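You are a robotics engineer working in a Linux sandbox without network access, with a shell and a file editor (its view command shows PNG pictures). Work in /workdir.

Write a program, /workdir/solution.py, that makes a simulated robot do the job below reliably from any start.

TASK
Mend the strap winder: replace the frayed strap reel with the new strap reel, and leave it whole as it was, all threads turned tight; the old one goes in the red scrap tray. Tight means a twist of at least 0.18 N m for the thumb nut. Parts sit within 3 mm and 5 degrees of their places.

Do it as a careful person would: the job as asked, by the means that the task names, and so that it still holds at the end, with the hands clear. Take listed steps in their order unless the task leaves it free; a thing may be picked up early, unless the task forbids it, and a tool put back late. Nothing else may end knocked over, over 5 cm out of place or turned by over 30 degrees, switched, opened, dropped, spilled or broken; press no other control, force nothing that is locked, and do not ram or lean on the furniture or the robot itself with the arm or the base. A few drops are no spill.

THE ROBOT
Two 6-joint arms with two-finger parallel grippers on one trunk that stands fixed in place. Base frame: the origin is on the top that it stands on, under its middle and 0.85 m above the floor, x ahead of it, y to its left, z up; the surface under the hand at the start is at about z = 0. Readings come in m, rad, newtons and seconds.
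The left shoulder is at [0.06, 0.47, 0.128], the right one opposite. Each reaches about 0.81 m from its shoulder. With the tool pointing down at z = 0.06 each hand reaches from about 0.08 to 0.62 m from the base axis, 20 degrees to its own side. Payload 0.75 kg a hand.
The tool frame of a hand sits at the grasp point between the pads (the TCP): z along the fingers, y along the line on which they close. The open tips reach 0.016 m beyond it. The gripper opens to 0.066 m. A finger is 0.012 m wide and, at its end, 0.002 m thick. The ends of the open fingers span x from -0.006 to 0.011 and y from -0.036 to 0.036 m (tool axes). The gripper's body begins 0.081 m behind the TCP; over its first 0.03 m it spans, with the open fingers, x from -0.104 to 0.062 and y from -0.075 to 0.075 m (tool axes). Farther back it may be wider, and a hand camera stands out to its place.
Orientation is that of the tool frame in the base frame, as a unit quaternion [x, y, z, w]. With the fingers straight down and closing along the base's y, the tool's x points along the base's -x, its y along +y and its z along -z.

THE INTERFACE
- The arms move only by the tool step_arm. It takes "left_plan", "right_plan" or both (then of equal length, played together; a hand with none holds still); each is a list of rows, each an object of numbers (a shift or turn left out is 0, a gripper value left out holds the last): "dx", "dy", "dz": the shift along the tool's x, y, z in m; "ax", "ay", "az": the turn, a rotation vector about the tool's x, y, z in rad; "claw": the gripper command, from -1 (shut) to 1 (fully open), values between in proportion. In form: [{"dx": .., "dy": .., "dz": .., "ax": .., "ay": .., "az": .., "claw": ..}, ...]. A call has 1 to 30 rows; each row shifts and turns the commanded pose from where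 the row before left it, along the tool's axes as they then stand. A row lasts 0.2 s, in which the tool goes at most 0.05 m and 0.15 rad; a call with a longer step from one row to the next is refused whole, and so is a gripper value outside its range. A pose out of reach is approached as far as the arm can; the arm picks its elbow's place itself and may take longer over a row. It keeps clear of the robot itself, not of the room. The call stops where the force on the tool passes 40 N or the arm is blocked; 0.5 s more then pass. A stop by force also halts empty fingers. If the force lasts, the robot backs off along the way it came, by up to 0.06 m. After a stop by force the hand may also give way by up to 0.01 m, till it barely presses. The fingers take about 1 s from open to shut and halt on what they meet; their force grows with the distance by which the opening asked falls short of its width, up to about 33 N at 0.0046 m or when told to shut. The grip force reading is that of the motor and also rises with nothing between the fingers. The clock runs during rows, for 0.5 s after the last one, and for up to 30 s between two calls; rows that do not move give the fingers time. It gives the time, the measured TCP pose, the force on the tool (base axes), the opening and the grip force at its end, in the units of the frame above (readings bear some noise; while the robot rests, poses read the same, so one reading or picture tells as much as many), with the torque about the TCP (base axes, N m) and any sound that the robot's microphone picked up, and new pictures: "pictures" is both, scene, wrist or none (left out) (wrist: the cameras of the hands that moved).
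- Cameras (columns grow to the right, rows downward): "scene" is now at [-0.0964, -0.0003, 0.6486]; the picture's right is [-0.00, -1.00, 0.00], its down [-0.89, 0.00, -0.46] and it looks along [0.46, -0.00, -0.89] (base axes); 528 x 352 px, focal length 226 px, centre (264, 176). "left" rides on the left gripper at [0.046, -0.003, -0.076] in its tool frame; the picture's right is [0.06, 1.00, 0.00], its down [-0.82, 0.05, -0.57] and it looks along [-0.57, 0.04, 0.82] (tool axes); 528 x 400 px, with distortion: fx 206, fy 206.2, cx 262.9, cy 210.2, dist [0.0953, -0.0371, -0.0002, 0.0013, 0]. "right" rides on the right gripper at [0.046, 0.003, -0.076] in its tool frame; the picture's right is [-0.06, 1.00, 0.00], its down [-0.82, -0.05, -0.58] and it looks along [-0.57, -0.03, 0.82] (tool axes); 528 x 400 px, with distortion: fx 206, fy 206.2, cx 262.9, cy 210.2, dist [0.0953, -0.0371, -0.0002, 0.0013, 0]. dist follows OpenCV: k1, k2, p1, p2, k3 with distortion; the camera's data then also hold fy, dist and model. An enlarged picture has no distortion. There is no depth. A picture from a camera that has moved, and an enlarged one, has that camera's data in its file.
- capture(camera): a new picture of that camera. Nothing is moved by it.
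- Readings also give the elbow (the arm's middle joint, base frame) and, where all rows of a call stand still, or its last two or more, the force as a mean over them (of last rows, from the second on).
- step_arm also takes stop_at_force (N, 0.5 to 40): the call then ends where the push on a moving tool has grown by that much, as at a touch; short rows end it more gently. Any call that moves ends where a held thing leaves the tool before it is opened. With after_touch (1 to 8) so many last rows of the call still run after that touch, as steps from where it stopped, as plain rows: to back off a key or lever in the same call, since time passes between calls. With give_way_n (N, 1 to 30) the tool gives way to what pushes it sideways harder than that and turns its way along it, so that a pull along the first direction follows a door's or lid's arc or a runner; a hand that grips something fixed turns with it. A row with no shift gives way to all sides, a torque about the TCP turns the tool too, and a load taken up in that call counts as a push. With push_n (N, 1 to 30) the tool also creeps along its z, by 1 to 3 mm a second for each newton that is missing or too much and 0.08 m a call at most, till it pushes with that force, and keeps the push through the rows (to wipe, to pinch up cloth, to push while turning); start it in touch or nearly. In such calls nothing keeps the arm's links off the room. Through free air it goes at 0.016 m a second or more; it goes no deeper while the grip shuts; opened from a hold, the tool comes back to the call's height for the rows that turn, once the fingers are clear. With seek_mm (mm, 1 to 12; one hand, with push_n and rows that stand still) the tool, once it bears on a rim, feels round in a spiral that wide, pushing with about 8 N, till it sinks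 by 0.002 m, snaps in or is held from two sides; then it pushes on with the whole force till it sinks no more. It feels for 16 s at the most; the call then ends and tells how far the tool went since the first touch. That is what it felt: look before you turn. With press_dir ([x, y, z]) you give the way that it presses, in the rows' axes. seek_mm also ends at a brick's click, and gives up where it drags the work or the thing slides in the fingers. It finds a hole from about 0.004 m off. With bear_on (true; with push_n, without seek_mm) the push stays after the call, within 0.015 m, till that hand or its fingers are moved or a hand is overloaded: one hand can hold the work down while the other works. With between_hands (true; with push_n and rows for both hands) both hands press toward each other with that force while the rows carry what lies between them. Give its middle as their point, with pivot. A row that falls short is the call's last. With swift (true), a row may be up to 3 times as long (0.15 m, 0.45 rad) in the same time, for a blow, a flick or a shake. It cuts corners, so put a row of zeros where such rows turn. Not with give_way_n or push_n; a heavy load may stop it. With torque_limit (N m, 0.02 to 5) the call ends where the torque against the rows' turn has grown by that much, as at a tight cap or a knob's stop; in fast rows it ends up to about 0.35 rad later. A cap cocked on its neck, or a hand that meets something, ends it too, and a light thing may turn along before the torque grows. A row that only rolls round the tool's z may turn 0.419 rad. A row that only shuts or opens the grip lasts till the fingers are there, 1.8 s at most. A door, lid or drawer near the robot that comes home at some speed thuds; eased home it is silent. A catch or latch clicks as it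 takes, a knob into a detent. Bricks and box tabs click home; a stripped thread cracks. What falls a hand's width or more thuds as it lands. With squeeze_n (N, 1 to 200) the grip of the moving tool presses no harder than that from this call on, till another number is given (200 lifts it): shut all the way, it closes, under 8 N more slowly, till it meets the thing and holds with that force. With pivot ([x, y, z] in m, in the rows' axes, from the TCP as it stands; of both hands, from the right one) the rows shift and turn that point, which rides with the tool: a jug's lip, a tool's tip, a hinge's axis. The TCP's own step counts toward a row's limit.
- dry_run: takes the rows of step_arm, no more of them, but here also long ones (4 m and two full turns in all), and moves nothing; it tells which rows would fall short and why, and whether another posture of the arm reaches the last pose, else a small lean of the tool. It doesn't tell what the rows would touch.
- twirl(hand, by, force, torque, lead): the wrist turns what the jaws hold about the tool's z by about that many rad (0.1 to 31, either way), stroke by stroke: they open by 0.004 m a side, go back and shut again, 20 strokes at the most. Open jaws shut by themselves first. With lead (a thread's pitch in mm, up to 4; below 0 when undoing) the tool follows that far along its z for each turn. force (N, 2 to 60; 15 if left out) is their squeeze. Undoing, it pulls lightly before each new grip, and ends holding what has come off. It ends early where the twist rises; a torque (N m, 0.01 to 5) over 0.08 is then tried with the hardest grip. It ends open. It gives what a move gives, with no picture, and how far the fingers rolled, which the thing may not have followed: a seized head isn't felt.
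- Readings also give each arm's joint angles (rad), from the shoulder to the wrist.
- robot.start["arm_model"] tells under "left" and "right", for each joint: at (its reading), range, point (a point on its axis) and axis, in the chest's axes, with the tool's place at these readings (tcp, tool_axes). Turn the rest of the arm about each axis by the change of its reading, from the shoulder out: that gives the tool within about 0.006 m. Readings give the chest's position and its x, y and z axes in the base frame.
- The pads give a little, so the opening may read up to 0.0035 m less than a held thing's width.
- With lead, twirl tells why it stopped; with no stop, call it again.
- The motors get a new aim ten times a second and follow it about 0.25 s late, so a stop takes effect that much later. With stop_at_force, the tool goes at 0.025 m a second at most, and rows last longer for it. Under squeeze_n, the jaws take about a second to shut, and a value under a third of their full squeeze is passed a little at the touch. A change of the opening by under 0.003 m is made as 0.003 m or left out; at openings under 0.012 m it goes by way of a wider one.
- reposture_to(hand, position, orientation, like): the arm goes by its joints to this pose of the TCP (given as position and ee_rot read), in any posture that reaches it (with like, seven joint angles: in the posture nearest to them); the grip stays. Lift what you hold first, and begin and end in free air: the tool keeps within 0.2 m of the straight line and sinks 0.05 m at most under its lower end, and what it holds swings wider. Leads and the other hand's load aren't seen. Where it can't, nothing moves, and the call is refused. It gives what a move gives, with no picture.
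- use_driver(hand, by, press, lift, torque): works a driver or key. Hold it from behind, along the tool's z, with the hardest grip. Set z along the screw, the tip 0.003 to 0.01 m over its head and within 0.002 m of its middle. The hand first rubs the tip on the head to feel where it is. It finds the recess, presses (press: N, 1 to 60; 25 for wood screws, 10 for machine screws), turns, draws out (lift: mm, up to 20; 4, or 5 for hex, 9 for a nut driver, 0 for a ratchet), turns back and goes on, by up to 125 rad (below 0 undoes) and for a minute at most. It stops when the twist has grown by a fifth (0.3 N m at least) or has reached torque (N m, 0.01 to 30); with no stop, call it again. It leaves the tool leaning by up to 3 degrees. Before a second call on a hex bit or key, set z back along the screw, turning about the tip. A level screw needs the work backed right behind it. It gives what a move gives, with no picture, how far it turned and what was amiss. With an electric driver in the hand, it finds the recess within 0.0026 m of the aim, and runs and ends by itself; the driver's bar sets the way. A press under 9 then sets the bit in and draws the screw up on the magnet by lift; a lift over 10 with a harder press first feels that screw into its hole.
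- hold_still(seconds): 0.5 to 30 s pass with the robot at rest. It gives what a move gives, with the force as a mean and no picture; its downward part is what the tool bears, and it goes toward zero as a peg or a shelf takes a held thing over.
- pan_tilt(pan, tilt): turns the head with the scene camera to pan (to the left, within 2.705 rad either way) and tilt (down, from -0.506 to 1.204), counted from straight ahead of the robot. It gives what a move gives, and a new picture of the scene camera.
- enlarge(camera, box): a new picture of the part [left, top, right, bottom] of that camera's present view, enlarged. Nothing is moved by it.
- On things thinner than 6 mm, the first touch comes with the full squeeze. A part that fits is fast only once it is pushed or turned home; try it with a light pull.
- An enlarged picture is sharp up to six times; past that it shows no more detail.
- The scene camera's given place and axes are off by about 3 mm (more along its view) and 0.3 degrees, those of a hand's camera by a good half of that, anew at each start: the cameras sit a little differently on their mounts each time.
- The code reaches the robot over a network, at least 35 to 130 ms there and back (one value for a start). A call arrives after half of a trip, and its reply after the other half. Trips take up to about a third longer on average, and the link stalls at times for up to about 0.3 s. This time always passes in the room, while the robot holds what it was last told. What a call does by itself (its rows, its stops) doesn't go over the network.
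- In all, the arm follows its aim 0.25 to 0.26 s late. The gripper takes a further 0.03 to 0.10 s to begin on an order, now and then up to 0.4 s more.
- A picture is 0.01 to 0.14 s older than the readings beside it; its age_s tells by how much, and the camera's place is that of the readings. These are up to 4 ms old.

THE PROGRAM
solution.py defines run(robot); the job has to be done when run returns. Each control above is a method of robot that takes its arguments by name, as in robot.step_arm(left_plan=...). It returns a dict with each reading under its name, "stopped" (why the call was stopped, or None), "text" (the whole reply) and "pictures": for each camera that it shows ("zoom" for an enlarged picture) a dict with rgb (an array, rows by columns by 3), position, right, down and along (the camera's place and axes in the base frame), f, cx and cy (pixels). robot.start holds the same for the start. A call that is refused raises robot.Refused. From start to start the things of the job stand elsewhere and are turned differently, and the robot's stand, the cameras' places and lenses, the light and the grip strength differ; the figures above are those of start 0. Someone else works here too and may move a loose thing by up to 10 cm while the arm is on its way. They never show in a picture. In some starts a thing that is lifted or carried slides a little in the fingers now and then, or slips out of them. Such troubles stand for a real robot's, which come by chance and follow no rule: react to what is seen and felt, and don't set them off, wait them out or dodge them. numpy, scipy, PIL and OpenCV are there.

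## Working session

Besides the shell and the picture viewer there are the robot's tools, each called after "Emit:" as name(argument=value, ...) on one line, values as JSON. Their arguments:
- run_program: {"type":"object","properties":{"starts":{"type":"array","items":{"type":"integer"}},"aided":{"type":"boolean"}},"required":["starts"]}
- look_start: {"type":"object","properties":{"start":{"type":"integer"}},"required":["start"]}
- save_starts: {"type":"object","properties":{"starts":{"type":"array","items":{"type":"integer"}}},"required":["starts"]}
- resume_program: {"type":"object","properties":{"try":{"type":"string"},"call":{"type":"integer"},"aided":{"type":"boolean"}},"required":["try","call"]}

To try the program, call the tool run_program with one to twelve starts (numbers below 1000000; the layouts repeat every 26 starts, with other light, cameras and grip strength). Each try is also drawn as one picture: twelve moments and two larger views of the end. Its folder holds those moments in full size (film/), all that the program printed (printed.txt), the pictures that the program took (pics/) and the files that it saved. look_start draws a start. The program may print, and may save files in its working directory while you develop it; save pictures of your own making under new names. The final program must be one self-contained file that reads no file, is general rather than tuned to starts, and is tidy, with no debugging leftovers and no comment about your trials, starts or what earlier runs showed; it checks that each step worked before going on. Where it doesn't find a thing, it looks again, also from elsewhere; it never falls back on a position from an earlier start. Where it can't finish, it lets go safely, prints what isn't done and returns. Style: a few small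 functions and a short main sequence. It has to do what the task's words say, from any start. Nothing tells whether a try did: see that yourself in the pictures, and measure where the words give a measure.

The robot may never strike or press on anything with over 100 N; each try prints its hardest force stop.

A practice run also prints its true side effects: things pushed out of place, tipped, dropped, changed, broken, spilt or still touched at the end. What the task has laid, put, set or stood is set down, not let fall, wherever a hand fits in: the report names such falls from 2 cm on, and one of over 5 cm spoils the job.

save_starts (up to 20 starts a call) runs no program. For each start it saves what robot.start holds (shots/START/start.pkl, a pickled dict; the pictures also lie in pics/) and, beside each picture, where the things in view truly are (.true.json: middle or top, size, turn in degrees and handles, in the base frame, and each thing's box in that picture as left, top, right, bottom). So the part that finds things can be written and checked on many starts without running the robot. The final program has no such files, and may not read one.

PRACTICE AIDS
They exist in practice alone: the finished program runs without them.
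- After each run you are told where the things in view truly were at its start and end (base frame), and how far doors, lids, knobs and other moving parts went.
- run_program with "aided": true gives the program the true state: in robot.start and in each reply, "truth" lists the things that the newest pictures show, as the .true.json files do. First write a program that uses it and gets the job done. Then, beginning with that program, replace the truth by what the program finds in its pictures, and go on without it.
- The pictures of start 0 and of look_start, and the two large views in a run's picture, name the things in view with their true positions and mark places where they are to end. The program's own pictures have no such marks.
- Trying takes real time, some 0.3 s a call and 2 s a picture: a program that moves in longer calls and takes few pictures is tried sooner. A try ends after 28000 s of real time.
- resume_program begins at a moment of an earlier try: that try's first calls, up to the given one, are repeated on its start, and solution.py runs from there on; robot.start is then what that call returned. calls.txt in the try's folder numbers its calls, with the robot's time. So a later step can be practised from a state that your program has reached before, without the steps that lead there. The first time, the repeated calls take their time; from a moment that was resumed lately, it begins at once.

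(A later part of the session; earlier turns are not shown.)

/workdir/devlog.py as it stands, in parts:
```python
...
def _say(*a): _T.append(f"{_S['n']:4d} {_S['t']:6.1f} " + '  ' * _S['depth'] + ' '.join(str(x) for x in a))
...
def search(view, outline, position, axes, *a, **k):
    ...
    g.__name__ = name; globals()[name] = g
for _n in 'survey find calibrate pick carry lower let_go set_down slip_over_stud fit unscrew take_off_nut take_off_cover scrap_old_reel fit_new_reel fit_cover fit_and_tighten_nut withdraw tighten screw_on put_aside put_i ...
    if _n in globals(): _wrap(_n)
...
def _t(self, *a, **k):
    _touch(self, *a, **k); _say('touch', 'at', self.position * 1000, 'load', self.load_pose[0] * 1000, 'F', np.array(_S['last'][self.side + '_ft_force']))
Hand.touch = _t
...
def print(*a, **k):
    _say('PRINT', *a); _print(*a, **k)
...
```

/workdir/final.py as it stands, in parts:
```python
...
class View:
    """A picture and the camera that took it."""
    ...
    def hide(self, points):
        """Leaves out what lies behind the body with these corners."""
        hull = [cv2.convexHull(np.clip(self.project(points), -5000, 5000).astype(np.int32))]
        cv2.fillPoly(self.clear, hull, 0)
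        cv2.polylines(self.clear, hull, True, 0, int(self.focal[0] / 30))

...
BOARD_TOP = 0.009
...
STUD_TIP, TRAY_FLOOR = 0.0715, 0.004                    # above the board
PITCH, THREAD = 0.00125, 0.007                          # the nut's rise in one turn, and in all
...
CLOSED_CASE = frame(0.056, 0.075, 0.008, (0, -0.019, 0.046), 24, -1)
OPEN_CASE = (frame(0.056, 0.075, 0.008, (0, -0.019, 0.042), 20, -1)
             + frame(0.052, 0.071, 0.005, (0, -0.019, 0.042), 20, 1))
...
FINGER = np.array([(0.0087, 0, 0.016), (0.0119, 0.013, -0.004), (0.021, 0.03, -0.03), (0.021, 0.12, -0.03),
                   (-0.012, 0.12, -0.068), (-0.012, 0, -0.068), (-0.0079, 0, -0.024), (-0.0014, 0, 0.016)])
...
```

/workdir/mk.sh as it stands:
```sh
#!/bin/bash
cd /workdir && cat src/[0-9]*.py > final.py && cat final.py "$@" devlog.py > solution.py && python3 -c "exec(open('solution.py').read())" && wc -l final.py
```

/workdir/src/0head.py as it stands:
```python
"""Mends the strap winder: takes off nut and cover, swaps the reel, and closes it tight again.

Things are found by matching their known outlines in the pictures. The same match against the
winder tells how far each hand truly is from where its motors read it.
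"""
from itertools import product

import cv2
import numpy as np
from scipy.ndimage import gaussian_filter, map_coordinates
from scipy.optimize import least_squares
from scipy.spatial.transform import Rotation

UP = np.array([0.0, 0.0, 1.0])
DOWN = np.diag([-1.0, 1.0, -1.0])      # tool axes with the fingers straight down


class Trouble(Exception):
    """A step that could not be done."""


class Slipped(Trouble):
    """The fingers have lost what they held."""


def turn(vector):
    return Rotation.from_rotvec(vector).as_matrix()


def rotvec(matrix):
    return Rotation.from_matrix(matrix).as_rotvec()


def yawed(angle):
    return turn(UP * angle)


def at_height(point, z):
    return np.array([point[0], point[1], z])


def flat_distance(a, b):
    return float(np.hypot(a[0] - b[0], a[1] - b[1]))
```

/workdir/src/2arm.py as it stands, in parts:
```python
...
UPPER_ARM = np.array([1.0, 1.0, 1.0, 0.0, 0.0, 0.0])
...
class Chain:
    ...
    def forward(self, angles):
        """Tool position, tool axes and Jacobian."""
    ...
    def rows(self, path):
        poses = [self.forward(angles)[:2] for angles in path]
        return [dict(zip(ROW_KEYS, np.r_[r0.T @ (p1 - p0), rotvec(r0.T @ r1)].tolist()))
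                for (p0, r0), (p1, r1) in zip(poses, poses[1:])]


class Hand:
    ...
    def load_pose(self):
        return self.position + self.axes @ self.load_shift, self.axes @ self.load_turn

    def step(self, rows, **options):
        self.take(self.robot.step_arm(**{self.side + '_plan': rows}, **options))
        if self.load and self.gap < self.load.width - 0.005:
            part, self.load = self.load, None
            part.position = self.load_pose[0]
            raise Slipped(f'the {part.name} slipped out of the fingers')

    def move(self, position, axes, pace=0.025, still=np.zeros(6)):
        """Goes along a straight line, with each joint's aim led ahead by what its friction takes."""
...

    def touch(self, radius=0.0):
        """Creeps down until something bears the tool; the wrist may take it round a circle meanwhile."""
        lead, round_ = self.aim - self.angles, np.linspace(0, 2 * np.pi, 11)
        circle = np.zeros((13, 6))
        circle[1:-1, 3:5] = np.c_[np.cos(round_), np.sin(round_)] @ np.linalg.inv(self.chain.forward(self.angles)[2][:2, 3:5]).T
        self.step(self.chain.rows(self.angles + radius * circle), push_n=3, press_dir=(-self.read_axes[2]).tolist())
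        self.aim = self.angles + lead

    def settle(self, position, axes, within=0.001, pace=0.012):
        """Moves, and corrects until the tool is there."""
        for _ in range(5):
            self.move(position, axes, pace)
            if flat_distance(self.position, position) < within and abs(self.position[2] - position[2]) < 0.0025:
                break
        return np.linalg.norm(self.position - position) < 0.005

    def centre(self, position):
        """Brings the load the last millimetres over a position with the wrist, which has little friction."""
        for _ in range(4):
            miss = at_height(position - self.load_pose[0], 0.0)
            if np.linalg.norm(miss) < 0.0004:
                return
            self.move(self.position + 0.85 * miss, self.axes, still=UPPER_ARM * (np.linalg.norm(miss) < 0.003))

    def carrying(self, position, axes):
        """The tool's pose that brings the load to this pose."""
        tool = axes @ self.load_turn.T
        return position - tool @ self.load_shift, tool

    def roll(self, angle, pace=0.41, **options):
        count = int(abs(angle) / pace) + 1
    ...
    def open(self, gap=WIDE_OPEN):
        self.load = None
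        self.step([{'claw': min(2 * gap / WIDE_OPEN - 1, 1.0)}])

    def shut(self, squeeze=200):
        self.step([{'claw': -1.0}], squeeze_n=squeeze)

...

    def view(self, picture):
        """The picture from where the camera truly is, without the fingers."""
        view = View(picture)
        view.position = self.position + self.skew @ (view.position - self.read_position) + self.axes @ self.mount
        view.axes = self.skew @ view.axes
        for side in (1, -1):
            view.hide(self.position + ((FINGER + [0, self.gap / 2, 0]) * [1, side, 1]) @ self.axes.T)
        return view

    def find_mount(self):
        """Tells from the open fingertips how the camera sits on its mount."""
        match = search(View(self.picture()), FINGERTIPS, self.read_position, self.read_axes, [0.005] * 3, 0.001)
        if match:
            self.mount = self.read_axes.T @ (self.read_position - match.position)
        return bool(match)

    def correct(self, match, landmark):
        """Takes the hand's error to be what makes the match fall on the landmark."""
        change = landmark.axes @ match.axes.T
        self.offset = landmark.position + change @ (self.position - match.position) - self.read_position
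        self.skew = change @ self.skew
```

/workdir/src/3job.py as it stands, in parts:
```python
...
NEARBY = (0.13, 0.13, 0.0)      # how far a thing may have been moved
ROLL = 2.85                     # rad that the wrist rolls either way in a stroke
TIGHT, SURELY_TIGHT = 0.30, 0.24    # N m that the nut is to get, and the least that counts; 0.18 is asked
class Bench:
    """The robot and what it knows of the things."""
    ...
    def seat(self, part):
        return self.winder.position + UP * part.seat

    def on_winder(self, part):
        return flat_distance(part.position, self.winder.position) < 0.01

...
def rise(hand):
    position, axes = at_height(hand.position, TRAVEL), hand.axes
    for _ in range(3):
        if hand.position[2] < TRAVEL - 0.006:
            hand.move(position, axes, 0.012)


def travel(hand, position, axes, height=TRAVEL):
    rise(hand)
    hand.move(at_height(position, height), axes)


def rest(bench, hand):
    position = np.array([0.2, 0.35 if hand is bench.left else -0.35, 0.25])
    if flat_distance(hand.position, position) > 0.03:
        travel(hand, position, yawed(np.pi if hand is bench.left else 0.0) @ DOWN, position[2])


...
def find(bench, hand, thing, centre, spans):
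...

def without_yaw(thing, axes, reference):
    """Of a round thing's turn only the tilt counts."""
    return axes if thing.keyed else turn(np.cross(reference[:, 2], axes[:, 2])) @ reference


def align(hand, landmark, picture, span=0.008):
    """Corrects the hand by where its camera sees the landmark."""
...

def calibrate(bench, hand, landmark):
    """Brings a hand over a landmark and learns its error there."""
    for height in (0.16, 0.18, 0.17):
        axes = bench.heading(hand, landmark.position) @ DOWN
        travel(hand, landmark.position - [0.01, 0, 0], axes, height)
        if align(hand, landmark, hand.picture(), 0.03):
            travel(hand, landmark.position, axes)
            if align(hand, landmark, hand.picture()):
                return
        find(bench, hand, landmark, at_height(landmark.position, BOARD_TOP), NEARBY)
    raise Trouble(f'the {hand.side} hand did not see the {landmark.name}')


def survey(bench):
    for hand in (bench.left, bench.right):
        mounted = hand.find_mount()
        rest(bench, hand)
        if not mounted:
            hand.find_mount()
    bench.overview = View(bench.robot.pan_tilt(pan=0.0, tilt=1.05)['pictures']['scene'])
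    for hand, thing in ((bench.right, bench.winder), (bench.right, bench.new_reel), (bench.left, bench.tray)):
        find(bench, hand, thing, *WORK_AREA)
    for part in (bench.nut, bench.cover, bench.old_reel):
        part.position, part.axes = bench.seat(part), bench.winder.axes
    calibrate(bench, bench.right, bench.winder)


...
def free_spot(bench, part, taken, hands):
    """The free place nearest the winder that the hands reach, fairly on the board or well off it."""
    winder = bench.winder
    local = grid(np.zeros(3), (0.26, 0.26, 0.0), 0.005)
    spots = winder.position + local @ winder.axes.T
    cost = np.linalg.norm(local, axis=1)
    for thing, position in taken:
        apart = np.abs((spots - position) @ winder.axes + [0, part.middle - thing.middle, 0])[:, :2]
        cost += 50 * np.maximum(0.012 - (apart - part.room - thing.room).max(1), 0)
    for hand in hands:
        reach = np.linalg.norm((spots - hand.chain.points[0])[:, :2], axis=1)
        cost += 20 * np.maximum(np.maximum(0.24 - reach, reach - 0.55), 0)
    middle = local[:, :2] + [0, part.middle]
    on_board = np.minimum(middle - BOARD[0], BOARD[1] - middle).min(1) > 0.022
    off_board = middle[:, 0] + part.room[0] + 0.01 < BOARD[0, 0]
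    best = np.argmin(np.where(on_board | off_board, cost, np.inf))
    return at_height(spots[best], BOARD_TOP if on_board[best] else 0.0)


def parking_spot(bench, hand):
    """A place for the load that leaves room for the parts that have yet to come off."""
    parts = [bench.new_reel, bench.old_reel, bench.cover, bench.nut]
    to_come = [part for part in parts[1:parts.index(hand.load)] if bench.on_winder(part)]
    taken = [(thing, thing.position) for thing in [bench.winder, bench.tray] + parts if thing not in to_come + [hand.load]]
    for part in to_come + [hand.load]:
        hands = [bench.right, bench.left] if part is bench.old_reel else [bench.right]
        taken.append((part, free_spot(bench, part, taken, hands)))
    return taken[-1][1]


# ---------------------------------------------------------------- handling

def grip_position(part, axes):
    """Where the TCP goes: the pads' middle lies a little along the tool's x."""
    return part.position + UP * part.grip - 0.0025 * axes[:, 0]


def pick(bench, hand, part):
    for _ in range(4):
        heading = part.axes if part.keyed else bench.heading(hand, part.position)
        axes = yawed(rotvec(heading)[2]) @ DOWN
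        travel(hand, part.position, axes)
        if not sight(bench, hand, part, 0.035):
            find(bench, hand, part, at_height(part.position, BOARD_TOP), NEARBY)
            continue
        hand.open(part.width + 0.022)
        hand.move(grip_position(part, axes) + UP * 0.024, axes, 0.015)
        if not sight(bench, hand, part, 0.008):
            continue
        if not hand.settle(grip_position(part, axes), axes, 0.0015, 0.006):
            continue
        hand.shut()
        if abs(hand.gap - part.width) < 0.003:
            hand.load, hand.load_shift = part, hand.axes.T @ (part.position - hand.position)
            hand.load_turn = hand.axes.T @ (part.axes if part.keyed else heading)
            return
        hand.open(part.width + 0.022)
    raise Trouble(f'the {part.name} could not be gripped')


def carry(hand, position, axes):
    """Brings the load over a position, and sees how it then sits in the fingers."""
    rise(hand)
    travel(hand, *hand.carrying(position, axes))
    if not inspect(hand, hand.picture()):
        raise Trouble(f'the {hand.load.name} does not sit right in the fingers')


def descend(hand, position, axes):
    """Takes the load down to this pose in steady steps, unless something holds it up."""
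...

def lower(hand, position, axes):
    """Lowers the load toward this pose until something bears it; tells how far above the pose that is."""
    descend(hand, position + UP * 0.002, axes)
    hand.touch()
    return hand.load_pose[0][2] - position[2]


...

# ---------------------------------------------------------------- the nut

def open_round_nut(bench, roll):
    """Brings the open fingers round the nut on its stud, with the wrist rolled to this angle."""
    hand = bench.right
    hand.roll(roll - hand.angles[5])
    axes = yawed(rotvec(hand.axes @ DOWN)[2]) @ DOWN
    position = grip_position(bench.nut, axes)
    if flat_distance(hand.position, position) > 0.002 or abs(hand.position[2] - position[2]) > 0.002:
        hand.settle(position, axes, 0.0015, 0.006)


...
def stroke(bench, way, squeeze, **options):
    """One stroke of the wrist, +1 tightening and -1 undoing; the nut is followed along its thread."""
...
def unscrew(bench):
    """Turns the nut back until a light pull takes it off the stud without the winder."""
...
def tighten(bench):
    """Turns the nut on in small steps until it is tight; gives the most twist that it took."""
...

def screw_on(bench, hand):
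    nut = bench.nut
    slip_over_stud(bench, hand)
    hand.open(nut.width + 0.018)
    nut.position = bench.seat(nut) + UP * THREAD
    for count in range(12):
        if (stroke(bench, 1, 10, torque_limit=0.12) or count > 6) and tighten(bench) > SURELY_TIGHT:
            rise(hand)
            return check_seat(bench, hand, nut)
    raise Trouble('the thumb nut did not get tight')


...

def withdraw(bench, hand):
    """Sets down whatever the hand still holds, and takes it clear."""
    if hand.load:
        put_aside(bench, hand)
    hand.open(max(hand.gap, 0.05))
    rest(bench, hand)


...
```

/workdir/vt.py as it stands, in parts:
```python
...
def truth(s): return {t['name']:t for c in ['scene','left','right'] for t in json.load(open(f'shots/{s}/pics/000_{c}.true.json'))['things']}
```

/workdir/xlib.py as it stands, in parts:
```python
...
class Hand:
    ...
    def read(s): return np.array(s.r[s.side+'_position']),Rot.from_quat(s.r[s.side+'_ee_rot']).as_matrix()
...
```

View /workdir/v/a.png

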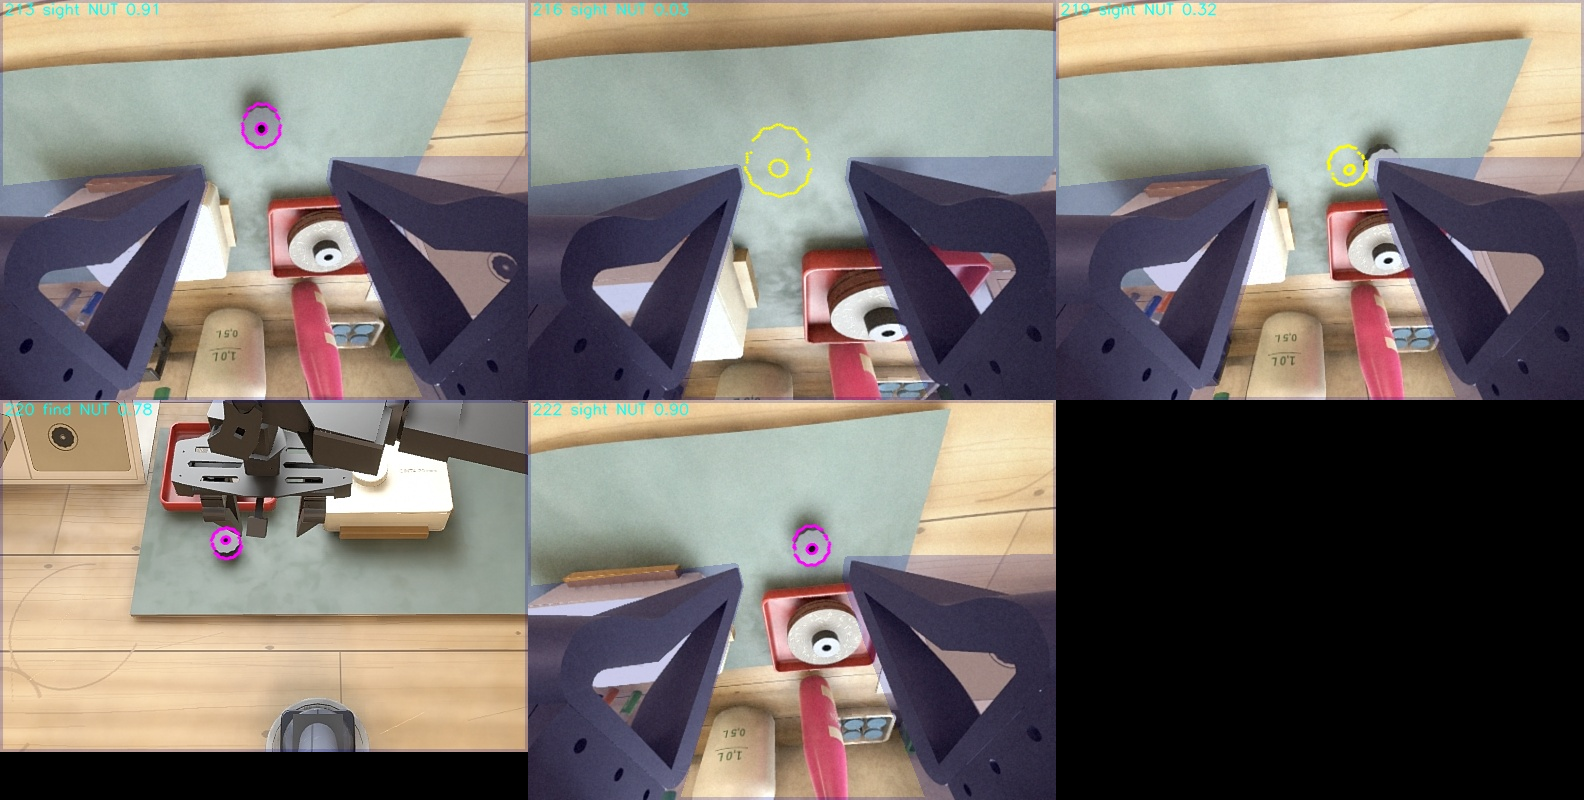

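```bash
cd /workdir && python3 - <<'E'
def sub(f,a,b):
    s=open(f).read(); assert a in s,(f,a); open(f,'w').write(s.replace(a,b))
def cut(f,a,b,new):
    s=open(f).read(); i=s.index(a); j=s.index(b,i); open(f,'w').write(s[:i]+new+s[j:])
A='src/2arm.py'; J='src/3job.py'
sub('src/0head.py','''def turn(vector):''','''class OutOfReach(Trouble):
    """A part lies too far from the hand that needs it."""


def turn(vector):''')
cut(A,"    def touch(self","    def carrying(self",'''    def touch(self, radius=0.0):
        """Creeps down until something bears the tool; the wrist may jiggle it round a circle meanwhile."""
        lead, phase = self.aim - self.angles, np.linspace(0, 2 * np.pi, 11)
        sideways = np.linalg.inv(self.chain.forward(self.angles)[2][:2, 3:5])
        circle = np.zeros((13, 6))
        circle[1:-1, 3:] = np.c_[np.c_[np.cos(phase), np.sin(phase)] @ sideways.T, 10 * np.sin(2 * phase)]
        self.step(self.chain.rows(self.angles + radius * circle), push_n=3, press_dir=(-self.read_axes[2]).tolist())
        self.aim = self.angles + lead

    def nudge(self, miss):
        """Shifts the tool sideways; over a few millimetres by the wrist alone, which has little friction."""
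        miss = at_height(miss, 0.0)
        self.move(self.position + 0.85 * miss, self.axes, still=UPPER_ARM * (np.linalg.norm(miss) < 0.003))

    def settle(self, position, axes):
        """Corrects the tool until it is at this pose; tells whether it got there."""
        for attempt in range(5):
            miss = position - self.position
            if attempt and miss[2] < -0.009:
                break
            if not -0.0025 < miss[2] < 0.0035 or np.linalg.norm(rotvec(axes @ self.axes.T)) > 0.035:
                self.move(position, axes, 0.006)
            elif flat_distance(position, self.position) > 0.0018:
                self.nudge(miss)
        return np.linalg.norm(position - self.position) < 0.0055

    def reach(self, positions):
        return np.linalg.norm((positions - self.chain.points[0])[..., :2], axis=-1)

''')
cut(A,"    def view(self","    def find_mount",'''    def view(self, picture, hide_load=True):
        """The picture from where the camera truly is, without the fingers."""
        view = View(picture)
        view.position = self.position + self.skew @ (view.position - self.read_position) + self.axes @ self.mount
        view.axes = self.skew @ view.axes
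        for side in (1, -1):
            view.hide(self.position + ((FINGER + [0, self.gap / 2, 0]) * [1, side, 1]) @ self.axes.T)
        if self.load and hide_load:
            (position, axes), edge = self.load_pose, self.load.outline.points
            view.hide(position + np.vstack([edge, edge * [1, 1, 0]]) @ axes.T)
        return view

''')
cut(J,"def without_yaw(","def calibrate(",'''def align(hand, landmark, picture, span=0.005):
    """Corrects the hand by where its camera sees the landmark."""
    match = search(hand.view(picture), landmark.outline, landmark.position, landmark.axes, (span, span, span / 2),
                   span / 4, landmark.yaws, tilt=2 * span)
    if match:
        hand.correct(match, landmark)
    return bool(match)


def sight(bench, hand, thing, span):
    """Looks for a thing within span of where it is thought to be."""
    picture = hand.picture()
    if hand is bench.right and thing is not bench.cover and flat_distance(hand.position, bench.winder.position) < 0.02:
        align(hand, bench.winder, picture)
    match = search(hand.view(picture), thing.outline, thing.position, level(thing.axes), (span, span, min(span, 0.011)),
                   0.0025, thing.yaws, tilt=0.02)
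    if match:
        thing.position, thing.axes = match.position, match.axes
    return bool(match)


def inspect(hand, picture):
    """Sees how the load sits in the fingers; of a round thing's turn only the tilt counts."""
    position, axes = hand.load_pose
    match = search(hand.view(picture, hide_load=False), hand.load.outline, position, axes, [0.008] * 3, 0.002,
                   hand.load.yaws, tilt=0.03)
    if match:
        hand.load_shift = hand.axes.T @ (match.position - hand.position)
        hand.load_turn = hand.axes.T @ (match.axes if hand.load.keyed else turn(np.cross(axes[:, 2], match.axes[:, 2])) @ axes)
    return bool(match)


''')
sub('src/0head.py','''def at_height(''','''def level(axes):
    return yawed(rotvec(axes)[2])


def at_height(''')
sub(J,"            if align(hand, landmark, hand.picture()):\n                return\n","            if align(hand, landmark, hand.picture(), 0.008):\n                return\n")
sub(J,'''        reach = np.linalg.norm((spots - hand.chain.points[0])[:, :2], axis=1)
        cost += 20 * np.maximum(np.maximum(0.24 - reach, reach - 0.55), 0)
''','''        reach = hand.reach(spots)
        cost += 20 * np.maximum(np.maximum(0.24 - reach, reach - 0.55), 0) + 2 * np.maximum(reach - 0.49, 0)
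''')
cut(J,"def parking_spot(","# ---------------------------------------------------------------- handling",'''def parking_spot(bench, hand, shared):
    """A place for the load that leaves room for the parts that have yet to come off."""
    parts, both = [bench.new_reel, bench.old_reel, bench.cover, bench.nut], [bench.right, bench.left]
    to_come = [part for part in parts[1:parts.index(hand.load)] if bench.on_winder(part)]
    taken = [(thing, thing.position) for thing in [bench.winder, bench.tray] + parts if thing not in to_come + [hand.load]]
    for part in to_come:
        taken.append((part, free_spot(bench, part, taken, both if part is bench.old_reel else [hand])))
    return free_spot(bench, hand.load, taken, both if shared else [hand])


''')
cut(J,"def pick(","def carry(",'''def look_closely(bench, hand, part, axes):
    hand.move(grip_position(part, axes) + UP * 0.024, axes, 0.015)
    return sight(bench, hand, part, 0.008)


def pick(bench, hand, part):
    for _ in range(5):
        if hand.reach(part.position) > 0.6:
            raise OutOfReach
        heading = part.axes if part.keyed else bench.heading(hand, part.position)
        axes = level(heading) @ DOWN
        travel(hand, part.position, axes)
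        if not sight(bench, hand, part, 0.035):
            find(bench, hand, part, at_height(part.position, BOARD_TOP), NEARBY)
            continue
        hand.open(part.width + 0.022)
        if not (look_closely(bench, hand, part, axes) and hand.settle(grip_position(part, axes), axes)):
            continue
        hand.shut()
        if abs(hand.gap - part.width) < 0.003:
            hand.load, hand.load_shift = part, hand.axes.T @ (part.position - hand.position)
            hand.load_turn = hand.axes.T @ (part.axes if part.keyed else heading)
            return
        hand.open(part.width + 0.022)
    raise Trouble(f'the {part.name} could not be gripped')


''')
cut(J,"def lower(","# ---------------------------------------------------------------- the nut",'''def lower(hand, position, axes, jiggle=0.0):
    """Lowers the load toward this pose until something bears it; tells how far above the pose that is."""
    descend(hand, position + UP * 0.002, axes)
    hand.touch(jiggle)
    return hand.load_pose[0][2] - position[2]


def let_go(hand):
    part = hand.load
    part.position, part.axes = hand.load_pose
    hand.open(part.width + 0.02)


def set_down(bench, hand, spot):
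    axes = bench.heading(hand, spot)
    hand.move(*hand.carrying(spot + UP * 0.04, axes), 0.012)
    if not any(lower(hand, spot, axes) < 0.006 for _ in range(2)):
        raise Trouble(f'something is in the way of the {hand.load.name}')
    let_go(hand)
    rise(hand)


def put_aside(bench, hand, shared=False):
    spot = parking_spot(bench, hand, shared)
    carry(hand, spot, bench.heading(hand, spot))
    set_down(bench, hand, spot)


def pass_on(bench, hand):
    """Lays the load where the other hand reaches it too."""
    put_aside(bench, hand, shared=True)
    rest(bench, hand)


def see_tray(bench, hand):
    if not sight(bench, hand, bench.tray, 0.02):
        find(bench, hand, bench.tray, at_height(bench.tray.position, BOARD_TOP), NEARBY)
        raise Trouble('the scrap tray was not where it had been')


def put_in_tray(bench, hand):
    tray, reel = bench.tray, hand.load
    carry(hand, tray.position, bench.heading(hand, tray.position))
    see_tray(bench, hand)
    set_down(bench, hand, tray.position + UP * TRAY_FLOOR)
    see_tray(bench, hand)
    if not sight(bench, hand, reel, 0.012) or flat_distance(reel.position, tray.position) > 0.025:
        raise Trouble(f'the {reel.name} does not lie in the scrap tray')


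def slip_over_stud(bench, hand):
    """Brings the load's bore over the stud's tip, by sight and by touch."""
    tip, axes = bench.winder.position + UP * STUD_TIP, bench.winder.axes
    carry(hand, tip, axes)
    for _ in range(4):
        hand.move(*hand.carrying(tip + UP * 0.03, axes), 0.008)
        descend(hand, tip + UP * 0.006, axes)
        picture = hand.picture()
        inspect(hand, picture)
        if hand.load is bench.nut:         # the larger parts hide too much of the winder
            align(hand, bench.winder, picture)
        for _ in range(3):
            if flat_distance(hand.load_pose[0], tip) > 0.0007:
                hand.nudge(tip - hand.load_pose[0])
        for jiggle in JIGGLES:
            hand.touch(jiggle)
            if hand.load_pose[0][2] < tip[2] - 0.0035:
                break
        if hand.load_pose[0][2] < tip[2] - 0.0035 and flat_distance(hand.load_pose[0], tip) < 0.005:
            return
    raise Trouble(f'the {hand.load.name} did not go over the stud')


def is_seated(bench, hand, part):
    miss = part.position - bench.seat(part) if look_closely(bench, hand, part, bench.winder.axes @ DOWN) else np.ones(3)
    return bench.on_winder(part) and miss[2] < 0.0025


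def fit(bench, hand):
    """Slides the load down the stud to its seat, jiggling it where it catches."""
    part = hand.load
    slip_over_stud(bench, hand)
    any(lower(hand, bench.seat(part), bench.winder.axes, jiggle) < 0.002 for jiggle in JIGGLES * 2)
    let_go(hand)
    if not is_seated(bench, hand, part):
        raise Trouble(f'the {part.name} is not on its seat')


def transfer(bench, hand, part, put):
    """Picks a part up and puts it somewhere; after a mishap it starts afresh."""
    for _ in range(6):
        try:
            if hand.load is not part:
                pick(bench, hand, part)
            return put(bench, hand)
        except OutOfReach:
            other = bench.left if hand is bench.right else bench.right
            if other.reach(part.position) > 0.6:
                break
            rest(bench, hand)
            calibrate(bench, other)
            transfer(bench, other, part, pass_on)
        except Trouble as trouble:
            print(f'Trying again: {trouble}.')
    raise Trouble(f'the {part.name} could not be put in its place')


''')
sub(J,'''def calibrate(bench, hand, landmark):
    """Brings a hand over a landmark and learns its error there."""
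''','''def calibrate(bench, hand):
    """Brings a hand over its landmark and learns its error there."""
    landmark = bench.winder if hand is bench.right else bench.tray
''')
sub(J,"calibrate(bench, bench.right, bench.winder)","calibrate(bench, bench.right)")
sub(J,'''    axes = yawed(rotvec(hand.axes @ DOWN)[2]) @ DOWN
    position = grip_position(bench.nut, axes)
    if flat_distance(hand.position, position) > 0.002 or abs(hand.position[2] - position[2]) > 0.002:
        hand.settle(position, axes, 0.0015, 0.006)
''','''    axes = level(hand.axes @ DOWN) @ DOWN
    hand.settle(grip_position(bench.nut, axes), axes)
''')
cut(J,"def screw_on(","def withdraw(",'''def put_on_stud(bench, hand):
    slip_over_stud(bench, hand)
    let_go(hand)
    bench.nut.position = bench.seat(bench.nut) + UP * THREAD


def run_down(bench):
    """Turns the nut down with a light grip until it bears, then tight; tells whether it is both tight and seated."""
    for count in range(12):
        if (stroke(bench, 1, 10, torque_limit=0.12) or count > 6) and tighten(bench) > SURELY_TIGHT:
            return is_seated(bench, bench.right, bench.nut)
    return False


# ---------------------------------------------------------------- the job

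def take_off_nut(bench):
    unscrew(bench)
    transfer(bench, bench.right, bench.nut, put_aside)


def take_off_cover(bench):
    transfer(bench, bench.right, bench.cover, put_aside)
    bench.winder.outline = OPEN_CASE


def scrap_old_reel(bench):
    transfer(bench, bench.right, bench.old_reel, pass_on)
    calibrate(bench, bench.left)
    transfer(bench, bench.left, bench.old_reel, put_in_tray)
    rest(bench, bench.left)


def fit_new_reel(bench):
    calibrate(bench, bench.right)
    transfer(bench, bench.right, bench.new_reel, fit)


def fit_cover(bench):
    transfer(bench, bench.right, bench.cover, fit)
    bench.winder.outline = CLOSED_CASE


def fit_and_tighten_nut(bench):
    for _ in range(3):
        transfer(bench, bench.right, bench.nut, put_on_stud)
        if run_down(bench):
            return
        unscrew(bench)
    raise Trouble('the thumb nut did not get tight on its seat')


''')
sub(J,"ROLL = 2.85","JIGGLES = (0.0, 0.002, 0.003, 0.004, 0.002)    # circles that a part feels round where it catches\nROLL = 2.85")
sub('devlog.py',"screw_on put_aside put_in_tray check_seat","run_down put_aside put_in_tray is_seated")
sub('devlog.py',"_say('touch', 'at'","_say('touch', 'r', a, 'at'")
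E
sed -i 's|s/touch at \\\[\[^\]\]\*\\\] load/T/|s/touch r \\(.*\\) at .* load/T\\1/|' sm.sh; cat sm.sh; ./mk.sh
cat > t20.py <<'E'
exec(open('vt.py').read())
class R: pass
for s in range(26):
    r=R(); r.start=pickle.load(open(f'shots/{s}/start.pkl','rb')); b=Bench(r); T=truth(s)
    b.winder.position=at_height(T['thumb nut']['centre'],.009); b.tray.position=at_height(T['scrap tray']['centre'],.009); b.new_reel.position=at_height(T['new strap reel']['centre'],.009)
    for p in (b.nut,b.cover,b.old_reel): p.position=b.seat(p)
    out=[]
    for p in (b.nut,b.cover,b.old_reel):
        b.right.load=p; p.position=parking_spot(b,b.right,p is b.old_reel); out.append('%s r%.2f'%((p.position*1000).round(),b.right.reach(p.position)))
    print(s,(b.winder.position[:2]*1000).round(),(b.new_reel.position[:2]*1000).round(),*out,'l%.2f'%b.left.reach(p.position))
E
python3 t20.py
```

```text
#!/bin/bash
# short summary of traces
for d in "$@"; do echo "== $d"; grep -h "PRINT\|STOP\|TEXT\|FAIL\|touch\|->\|Error" $d/trace.txt | grep -v "torque grew" | sed 's/  */ /g; s/touch r \(.*\) at .* load/T\1/' | cut -c1-${W:-130}; done
961 final.py
0 [363. -61.] [ 407. -259.] [ 323. -231.    9.] r0.36 [ 223. -121.    9.] r0.39 [223.  -6.   9.] r0.49 l0.50
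1 [313. -61.] [ 360. -307.] [ 273. -231.    9.] r0.32 [ 173. -116.    9.] r0.37 [183.  -1.   9.] r0.48 l0.49
2 [363. -11.] [ 439. -308.] [ 363. -181.    9.] r0.42 [ 223. -121.    9.] r0.39 [223.  -6.   9.] r0.49 l0.50
3 [363. -11.] [ 333. -198.] [ 248. -116.    9.] r0.40 [ 133. -121.    0.] r0.36 [223.  -6.   9.] r0.49 l0.50
4 [363. -11.] [ 365. -188.] [138.  -1.   0.] r0.48 [ 223. -121.    9.] r0.39 [223.  -6.   9.] r0.49 l0.50
5 [363. -11.] [ 342. -277.] [ 428. -181.    9.] r0.47 [ 223. -121.    9.] r0.39 [223.  -6.   9.] r0.49 l0.50
6 [363. -11.] [ 344. -271.] [ 428. -181.    9.] r0.47 [ 223. -121.    9.] r0.39 [223.  -6.   9.] r0.49 l0.50
7 [ 363. -111.] [ 400. -281.] [ 313. -281.    9.] r0.32 [ 223. -121.    9.] r0.39 [223.  -6.   9.] r0.49 l0.50
8 [363. -61.] [ 413. -237.] [ 328. -231.    9.] r0.36 [ 223. -121.    9.] r0.38 [223.  -6.   9.] r0.49 l0.50
9 [363. -11.] [ 288. -188.] [138. -11.   0.] r0.47 [ 403. -191.    9.] r0.44 [223.  -6.   9.] r0.49 l0.50
10 [363. -11.] [ 417. -234.] [ 333. -181.    9.] r0.40 [ 223. -121.    9.] r0.39 [223.  -6.   9.] r0.49 l0.50
11 [363. -11.] [ 352. -299.] [ 363. -181.    9.] r0.42 [ 223. -121.    9.] r0.39 [223.  -6.   9.] r0.49 l0.50
12 [363. -11.] [ 302. -178.] [138. -11.   0.] r0.47 [ 418. -191.    9.] r0.45 [223.  -6.   9.] r0.49 l0.50
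13 [363. -11.] [ 338. -281.] [ 423. -181.    9.] r0.46 [ 223. -121.    9.] r0.39 [223.  -6.   9.] r0.49 l0.50
14 [363. -11.] [ 366. -282.] [138.  -1.   0.] r0.48 [ 223. -121.    9.] r0.39 [223.  -6.   9.] r0.49 l0.50
15 [313. -61.] [ 282. -324.] [ 368. -231.    9.] r0.39 [ 173. -116.    9.] r0.37 [183.  -1.   9.] r0.48 l0.49
16 [363. -11.] [ 360. -204.] [138.  -1.   0.] r0.48 [ 223. -121.    9.] r0.39 [223.  -6.   9.] r0.49 l0.50
17 [313. -61.] [ 286. -232.] [ 203. -111.    9.] r0.39 [  83. -116.    0.] r0.35 [183.  -1.   9.] r0.48 l0.49
18 [363. -11.] [ 386. -281.] [138.  -1.   0.] r0.48 [ 223. -121.    9.] r0.39 [223.  -6.   9.] r0.49 l0.50
19 [313. -11.] [ 360. -244.] [ 273. -181.    9.] r0.36 [ 173. -116.    9.] r0.37 [183.  -1.   9.] r0.48 l0.49
20 [363. -11.] [ 316. -267.] [ 253. -116.    9.] r0.40 [ 433. -191.    9.] r0.47 [223.  -6.   9.] r0.49 l0.50
21 [363. -11.] [ 422. -182.] [ 338. -181.    9.] r0.40 [ 223. -121.    9.] r0.38 [223.  -6.   9.] r0.49 l0.50
22 [363. -11.] [ 396. -192.] [138.  -1.   0.] r0.48 [ 223. -121.    9.] r0.39 [223.  -6.   9.] r0.49 l0.50
23 [363. -11.] [ 406. -297.] [ 363. -181.    9.] r0.42 [ 223. -121.    9.] r0.39 [223.  -6.   9.] r0.49 l0.50
24 [313. -61.] [ 254. -282.] [ 338. -231.    9.] r0.37 [ 173. -116.    9.] r0.37 [183.  -1.   9.] r0.48 l0.49
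25 [363. -11.] [ 373. -182.] [138.  -1.   0.] r0.48 [ 223. -121.    9.] r0.39 [223.  -6.   9.] r0.49 l0.50
```

```bash
cd /workdir && wc -l src/*.py && cat src/0head.py src/2arm.py
```

```text
   53 src/0head.py
  191 src/1vision.py
   40 src/1wshapes.py
  197 src/2arm.py
  480 src/3job.py
  961 total
"""Mends the strap winder: takes off nut and cover, swaps the reel, and closes it tight again.

Things are found by matching their known outlines in the pictures. The same match against the
winder tells how far each hand truly is from where its motors read it.
"""
from itertools import product

import cv2
import numpy as np
from scipy.ndimage import gaussian_filter, map_coordinates
from scipy.optimize import least_squares
from scipy.spatial.transform import Rotation

UP = np.array([0.0, 0.0, 1.0])
DOWN = np.diag([-1.0, 1.0, -1.0])      # tool axes with the fingers straight down


class Trouble(Exception):
    """A step that could not be done."""


class Slipped(Trouble):
    """The fingers have lost what they held."""


class OutOfReach(Trouble):
    """A part lies too far from the hand that needs it."""


def turn(vector):
    return Rotation.from_rotvec(vector).as_matrix()


def rotvec(matrix):
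    return Rotation.from_matrix(matrix).as_rotvec()


def yawed(angle):
    return turn(UP * angle)


def level(axes):
    return yawed(rotvec(axes)[2])


def at_height(point, z):
    return np.array([point[0], point[1], z])


def flat_distance(a, b):
    return float(np.hypot(a[0] - b[0], a[1] - b[1]))




# ---------------------------------------------------------------- moving

JOINTS = [0, 1, 3, 4, 5, 6]            # the readings also list a joint that never moves
SLACK = np.array([0.0042, 0.010, 0.007, 0.0015, 0.002, 0.004])   # rad by which friction holds each joint back
LEAST = np.array([0.002, 0.010, 0.004, 0.0, 0.0, 0.0])           # smaller steps are left to the wrist
UPPER_ARM = np.array([1.0, 1.0, 1.0, 0.0, 0.0, 0.0])
ROW_KEYS = ('dx', 'dy', 'dz', 'ax', 'ay', 'az')
WIDE_OPEN = 0.066


class Chain:
    """The joints of one arm."""

    def __init__(self, start, side):
        model, chest = start['arm_model'][side], np.array(start['chest position'])
        self.rest, self.limits, self.axes = (np.array(model[key])[JOINTS] for key in ('at', 'range', 'axis'))
        self.limits[2, 0] = 0.26       # keep the elbow bent
        self.points = np.array(model['point'])[JOINTS] + chest
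        self.tcp = np.array(model['tcp']) + chest
        self.tool = Rotation.from_matrix(np.transpose(model['tool_axes'])).as_matrix()

    def forward(self, angles):
        """Tool position, tool axes and Jacobian."""
        rot, shift, axes, points = np.eye(3), np.zeros(3), [], []
        for axis, point, step in zip(self.axes, self.points, turn(self.axes * (angles - self.rest)[:, None])):
            axes.append(rot @ axis)
            points.append(rot @ point + shift)
            shift = shift + rot @ (point - step @ point)
            rot = rot @ step
        tcp = rot @ self.tcp + shift
        return tcp, rot @ self.tool, np.vstack([np.cross(axes, tcp - np.array(points)).T, np.transpose(axes)])

    def solve(self, position, axes, angles, still):
        """Joint angles near the given ones for a tool pose, and its miss; where it must, the tool leans."""
        weights = np.repeat([1.0, 0.03], 3)

        def errors(q):
            tcp, rot, _ = self.forward(q)
            return np.r_[np.r_[tcp - position, rotvec(rot @ axes.T)] * weights, 30 * still * (q - angles)]

        fit = least_squares(errors, np.clip(angles, *self.limits.T),
                            lambda q: np.vstack([self.forward(q)[2] * weights[:, None], 30 * np.diag(still)]),
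                            self.limits.T, 'dogbox', gtol=1e-10, max_nfev=20)
        return fit.x, np.linalg.norm(fit.fun)

    def path(self, angles, shift, twist, count, still=np.zeros(6)):
        """Joint angles along a straight move, without the joints that it hardly needs."""
        tcp, rot, _ = self.forward(angles)
        path = [angles]
        for share in np.arange(1, count + 1) / count:
            reached, miss = self.solve(tcp + shift * share, turn(twist * share) @ rot, path[-1], still)
            if miss > 0.006 and not still.any():
                raise Trouble('a place is out of reach')
            path.append(reached)
        idle = np.abs(np.array(path) - angles).max(0) < LEAST
        return self.path(angles, shift, twist, count, 1.0 * idle) if idle.any() and not still.any() else path[1:]

    def rows(self, path):
        poses = [self.forward(angles)[:2] for angles in path]
        return [dict(zip(ROW_KEYS, np.r_[r0.T @ (p1 - p0), rotvec(r0.T @ r1)].tolist()))
                for (p0, r0), (p1, r1) in zip(poses, poses[1:])]


class Hand:
    """One arm. Its poses are true ones: the readings plus the error last seen by its camera."""

    def __init__(self, robot, side):
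        self.robot, self.side = robot, side
        self.chain = Chain(robot.start, side)
        self.offset, self.skew, self.mount = np.zeros(3), np.eye(3), np.zeros(3)
        self.load, self.load_shift, self.load_turn = None, np.zeros(3), DOWN
        self.take(robot.start)
        self.aim = self.angles.copy()

    def take(self, reply):
        self.read_position = np.array(reply[self.side + '_position'])
        self.read_axes = Rotation.from_quat(reply[self.side + '_ee_rot']).as_matrix()
        self.angles = np.array(reply[self.side + '_joint angles'])[JOINTS]
        self.gap, self.stopped = reply[self.side + '_finger_gap'], reply.get('stopped')
        self.twist = float(reply[self.side + '_moment'][2])

    @property
    def position(self):
        return self.read_position + self.offset

    @property
    def axes(self):
        return self.skew @ self.read_axes

    @property
    def load_pose(self):
        return self.position + self.axes @ self.load_shift, self.axes @ self.load_turn

    def step(self, rows, **options):
        self.take(self.robot.step_arm(**{self.side + '_plan': rows}, **options))
        if self.load and self.gap < self.load.width - 0.005:
            part, self.load = self.load, None
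            part.position = self.load_pose[0]
            raise Slipped(f'the {part.name} slipped out of the fingers')

    def move(self, position, axes, pace=0.025, still=np.zeros(6)):
        """Goes along a straight line, with each joint's aim led ahead by what its friction takes."""
        shift, twist = position - self.position, rotvec(axes @ self.axes.T)
        roll = twist @ self.chain.forward(self.angles)[2][3:, 5]
        if abs(roll) > 2 and abs(self.angles[5] + roll) > 2.9:
            twist *= 1 - 2 * np.pi / np.linalg.norm(twist)      # the wrist has to go the long way round
        count = int(np.clip(max(np.linalg.norm(shift) / pace, np.linalg.norm(twist) / 0.1), 1, 29) + 0.99)
        before = stuck = self.angles
        lead, aims = self.aim - before, [self.aim]
        for angles in self.chain.path(before, shift, self.skew.T @ twist, count, still):
            moving = np.abs(angles - stuck) > 0.0007
            lead = np.where(moving, SLACK * np.sign(angles - stuck), np.clip(lead, -SLACK, SLACK))
            stuck = np.where(moving, angles, stuck)
            aims.append(angles + lead)
        try:
            self.step(self.chain.rows(aims) + [{}])
        finally:
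            sliding = np.abs(self.angles - before) > SLACK / 2 + 0.002
            self.aim = self.angles + np.where(sliding, lead, np.clip(aims[-1] - self.angles, -SLACK, SLACK))
        if self.stopped:
            raise Trouble(f'the {self.side} hand met something on its way')

    def touch(self, radius=0.0):
        """Creeps down until something bears the tool; the wrist may jiggle it round a circle meanwhile."""
        lead, phase = self.aim - self.angles, np.linspace(0, 2 * np.pi, 11)
        sideways = np.linalg.inv(self.chain.forward(self.angles)[2][:2, 3:5])
        circle = np.zeros((13, 6))
        circle[1:-1, 3:] = np.c_[np.c_[np.cos(phase), np.sin(phase)] @ sideways.T, 10 * np.sin(2 * phase)]
        self.step(self.chain.rows(self.angles + radius * circle), push_n=3, press_dir=(-self.read_axes[2]).tolist())
        self.aim = self.angles + lead

    def nudge(self, miss):
        """Shifts the tool sideways; over a few millimetres by the wrist alone, which has little friction."""
        miss = at_height(miss, 0.0)
        self.move(self.position + 0.85 * miss, self.axes, still=UPPER_ARM * (np.linalg.norm(miss) < 0.003))

    def settle(self, position, axes):
        """Corrects the tool until it is at this pose; tells whether it got there."""
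        for attempt in range(5):
            miss = position - self.position
            if attempt and miss[2] < -0.009:
                break
            if not -0.0025 < miss[2] < 0.0035 or np.linalg.norm(rotvec(axes @ self.axes.T)) > 0.035:
                self.move(position, axes, 0.006)
            elif flat_distance(position, self.position) > 0.0018:
                self.nudge(miss)
        return np.linalg.norm(position - self.position) < 0.0055

    def reach(self, positions):
        return np.linalg.norm((positions - self.chain.points[0])[..., :2], axis=-1)

    def carrying(self, position, axes):
        """The tool's pose that brings the load to this pose."""
        tool = axes @ self.load_turn.T
        return position - tool @ self.load_shift, tool

    def roll(self, angle, pace=0.41, **options):
        count = int(abs(angle) / pace) + 1
        self.step([{'az': float(angle / count)}] * count, **options)
        self.aim[5] = self.angles[5]

    def open(self, gap=WIDE_OPEN):
        self.load = None
        self.step([{'claw': min(2 * gap / WIDE_OPEN - 1, 1.0)}])

    def shut(self, squeeze=200):
        self.step([{'claw': -1.0}], squeeze_n=squeeze)

    def picture(self):
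        return self.robot.capture(camera=self.side)['pictures'][self.side]

    def view(self, picture, hide_load=True):
        """The picture from where the camera truly is, without the fingers."""
        view = View(picture)
        view.position = self.position + self.skew @ (view.position - self.read_position) + self.axes @ self.mount
        view.axes = self.skew @ view.axes
        for side in (1, -1):
            view.hide(self.position + ((FINGER + [0, self.gap / 2, 0]) * [1, side, 1]) @ self.axes.T)
        if self.load and hide_load:
            (position, axes), edge = self.load_pose, self.load.outline.points
            view.hide(position + np.vstack([edge, edge * [1, 1, 0]]) @ axes.T)
        return view

    def find_mount(self):
        """Tells from the open fingertips how the camera sits on its mount."""
        match = search(View(self.picture()), FINGERTIPS, self.read_position, self.read_axes, [0.005] * 3, 0.001)
        if match:
            self.mount = self.read_axes.T @ (self.read_position - match.position)
        return bool(match)

    def correct(self, match, landmark):
        """Takes the hand's error to be what makes the match fall on the landmark."""
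        change = landmark.axes @ match.axes.T
        self.offset = landmark.position + change @ (self.position - match.position) - self.read_position
        self.skew = change @ self.skew
```

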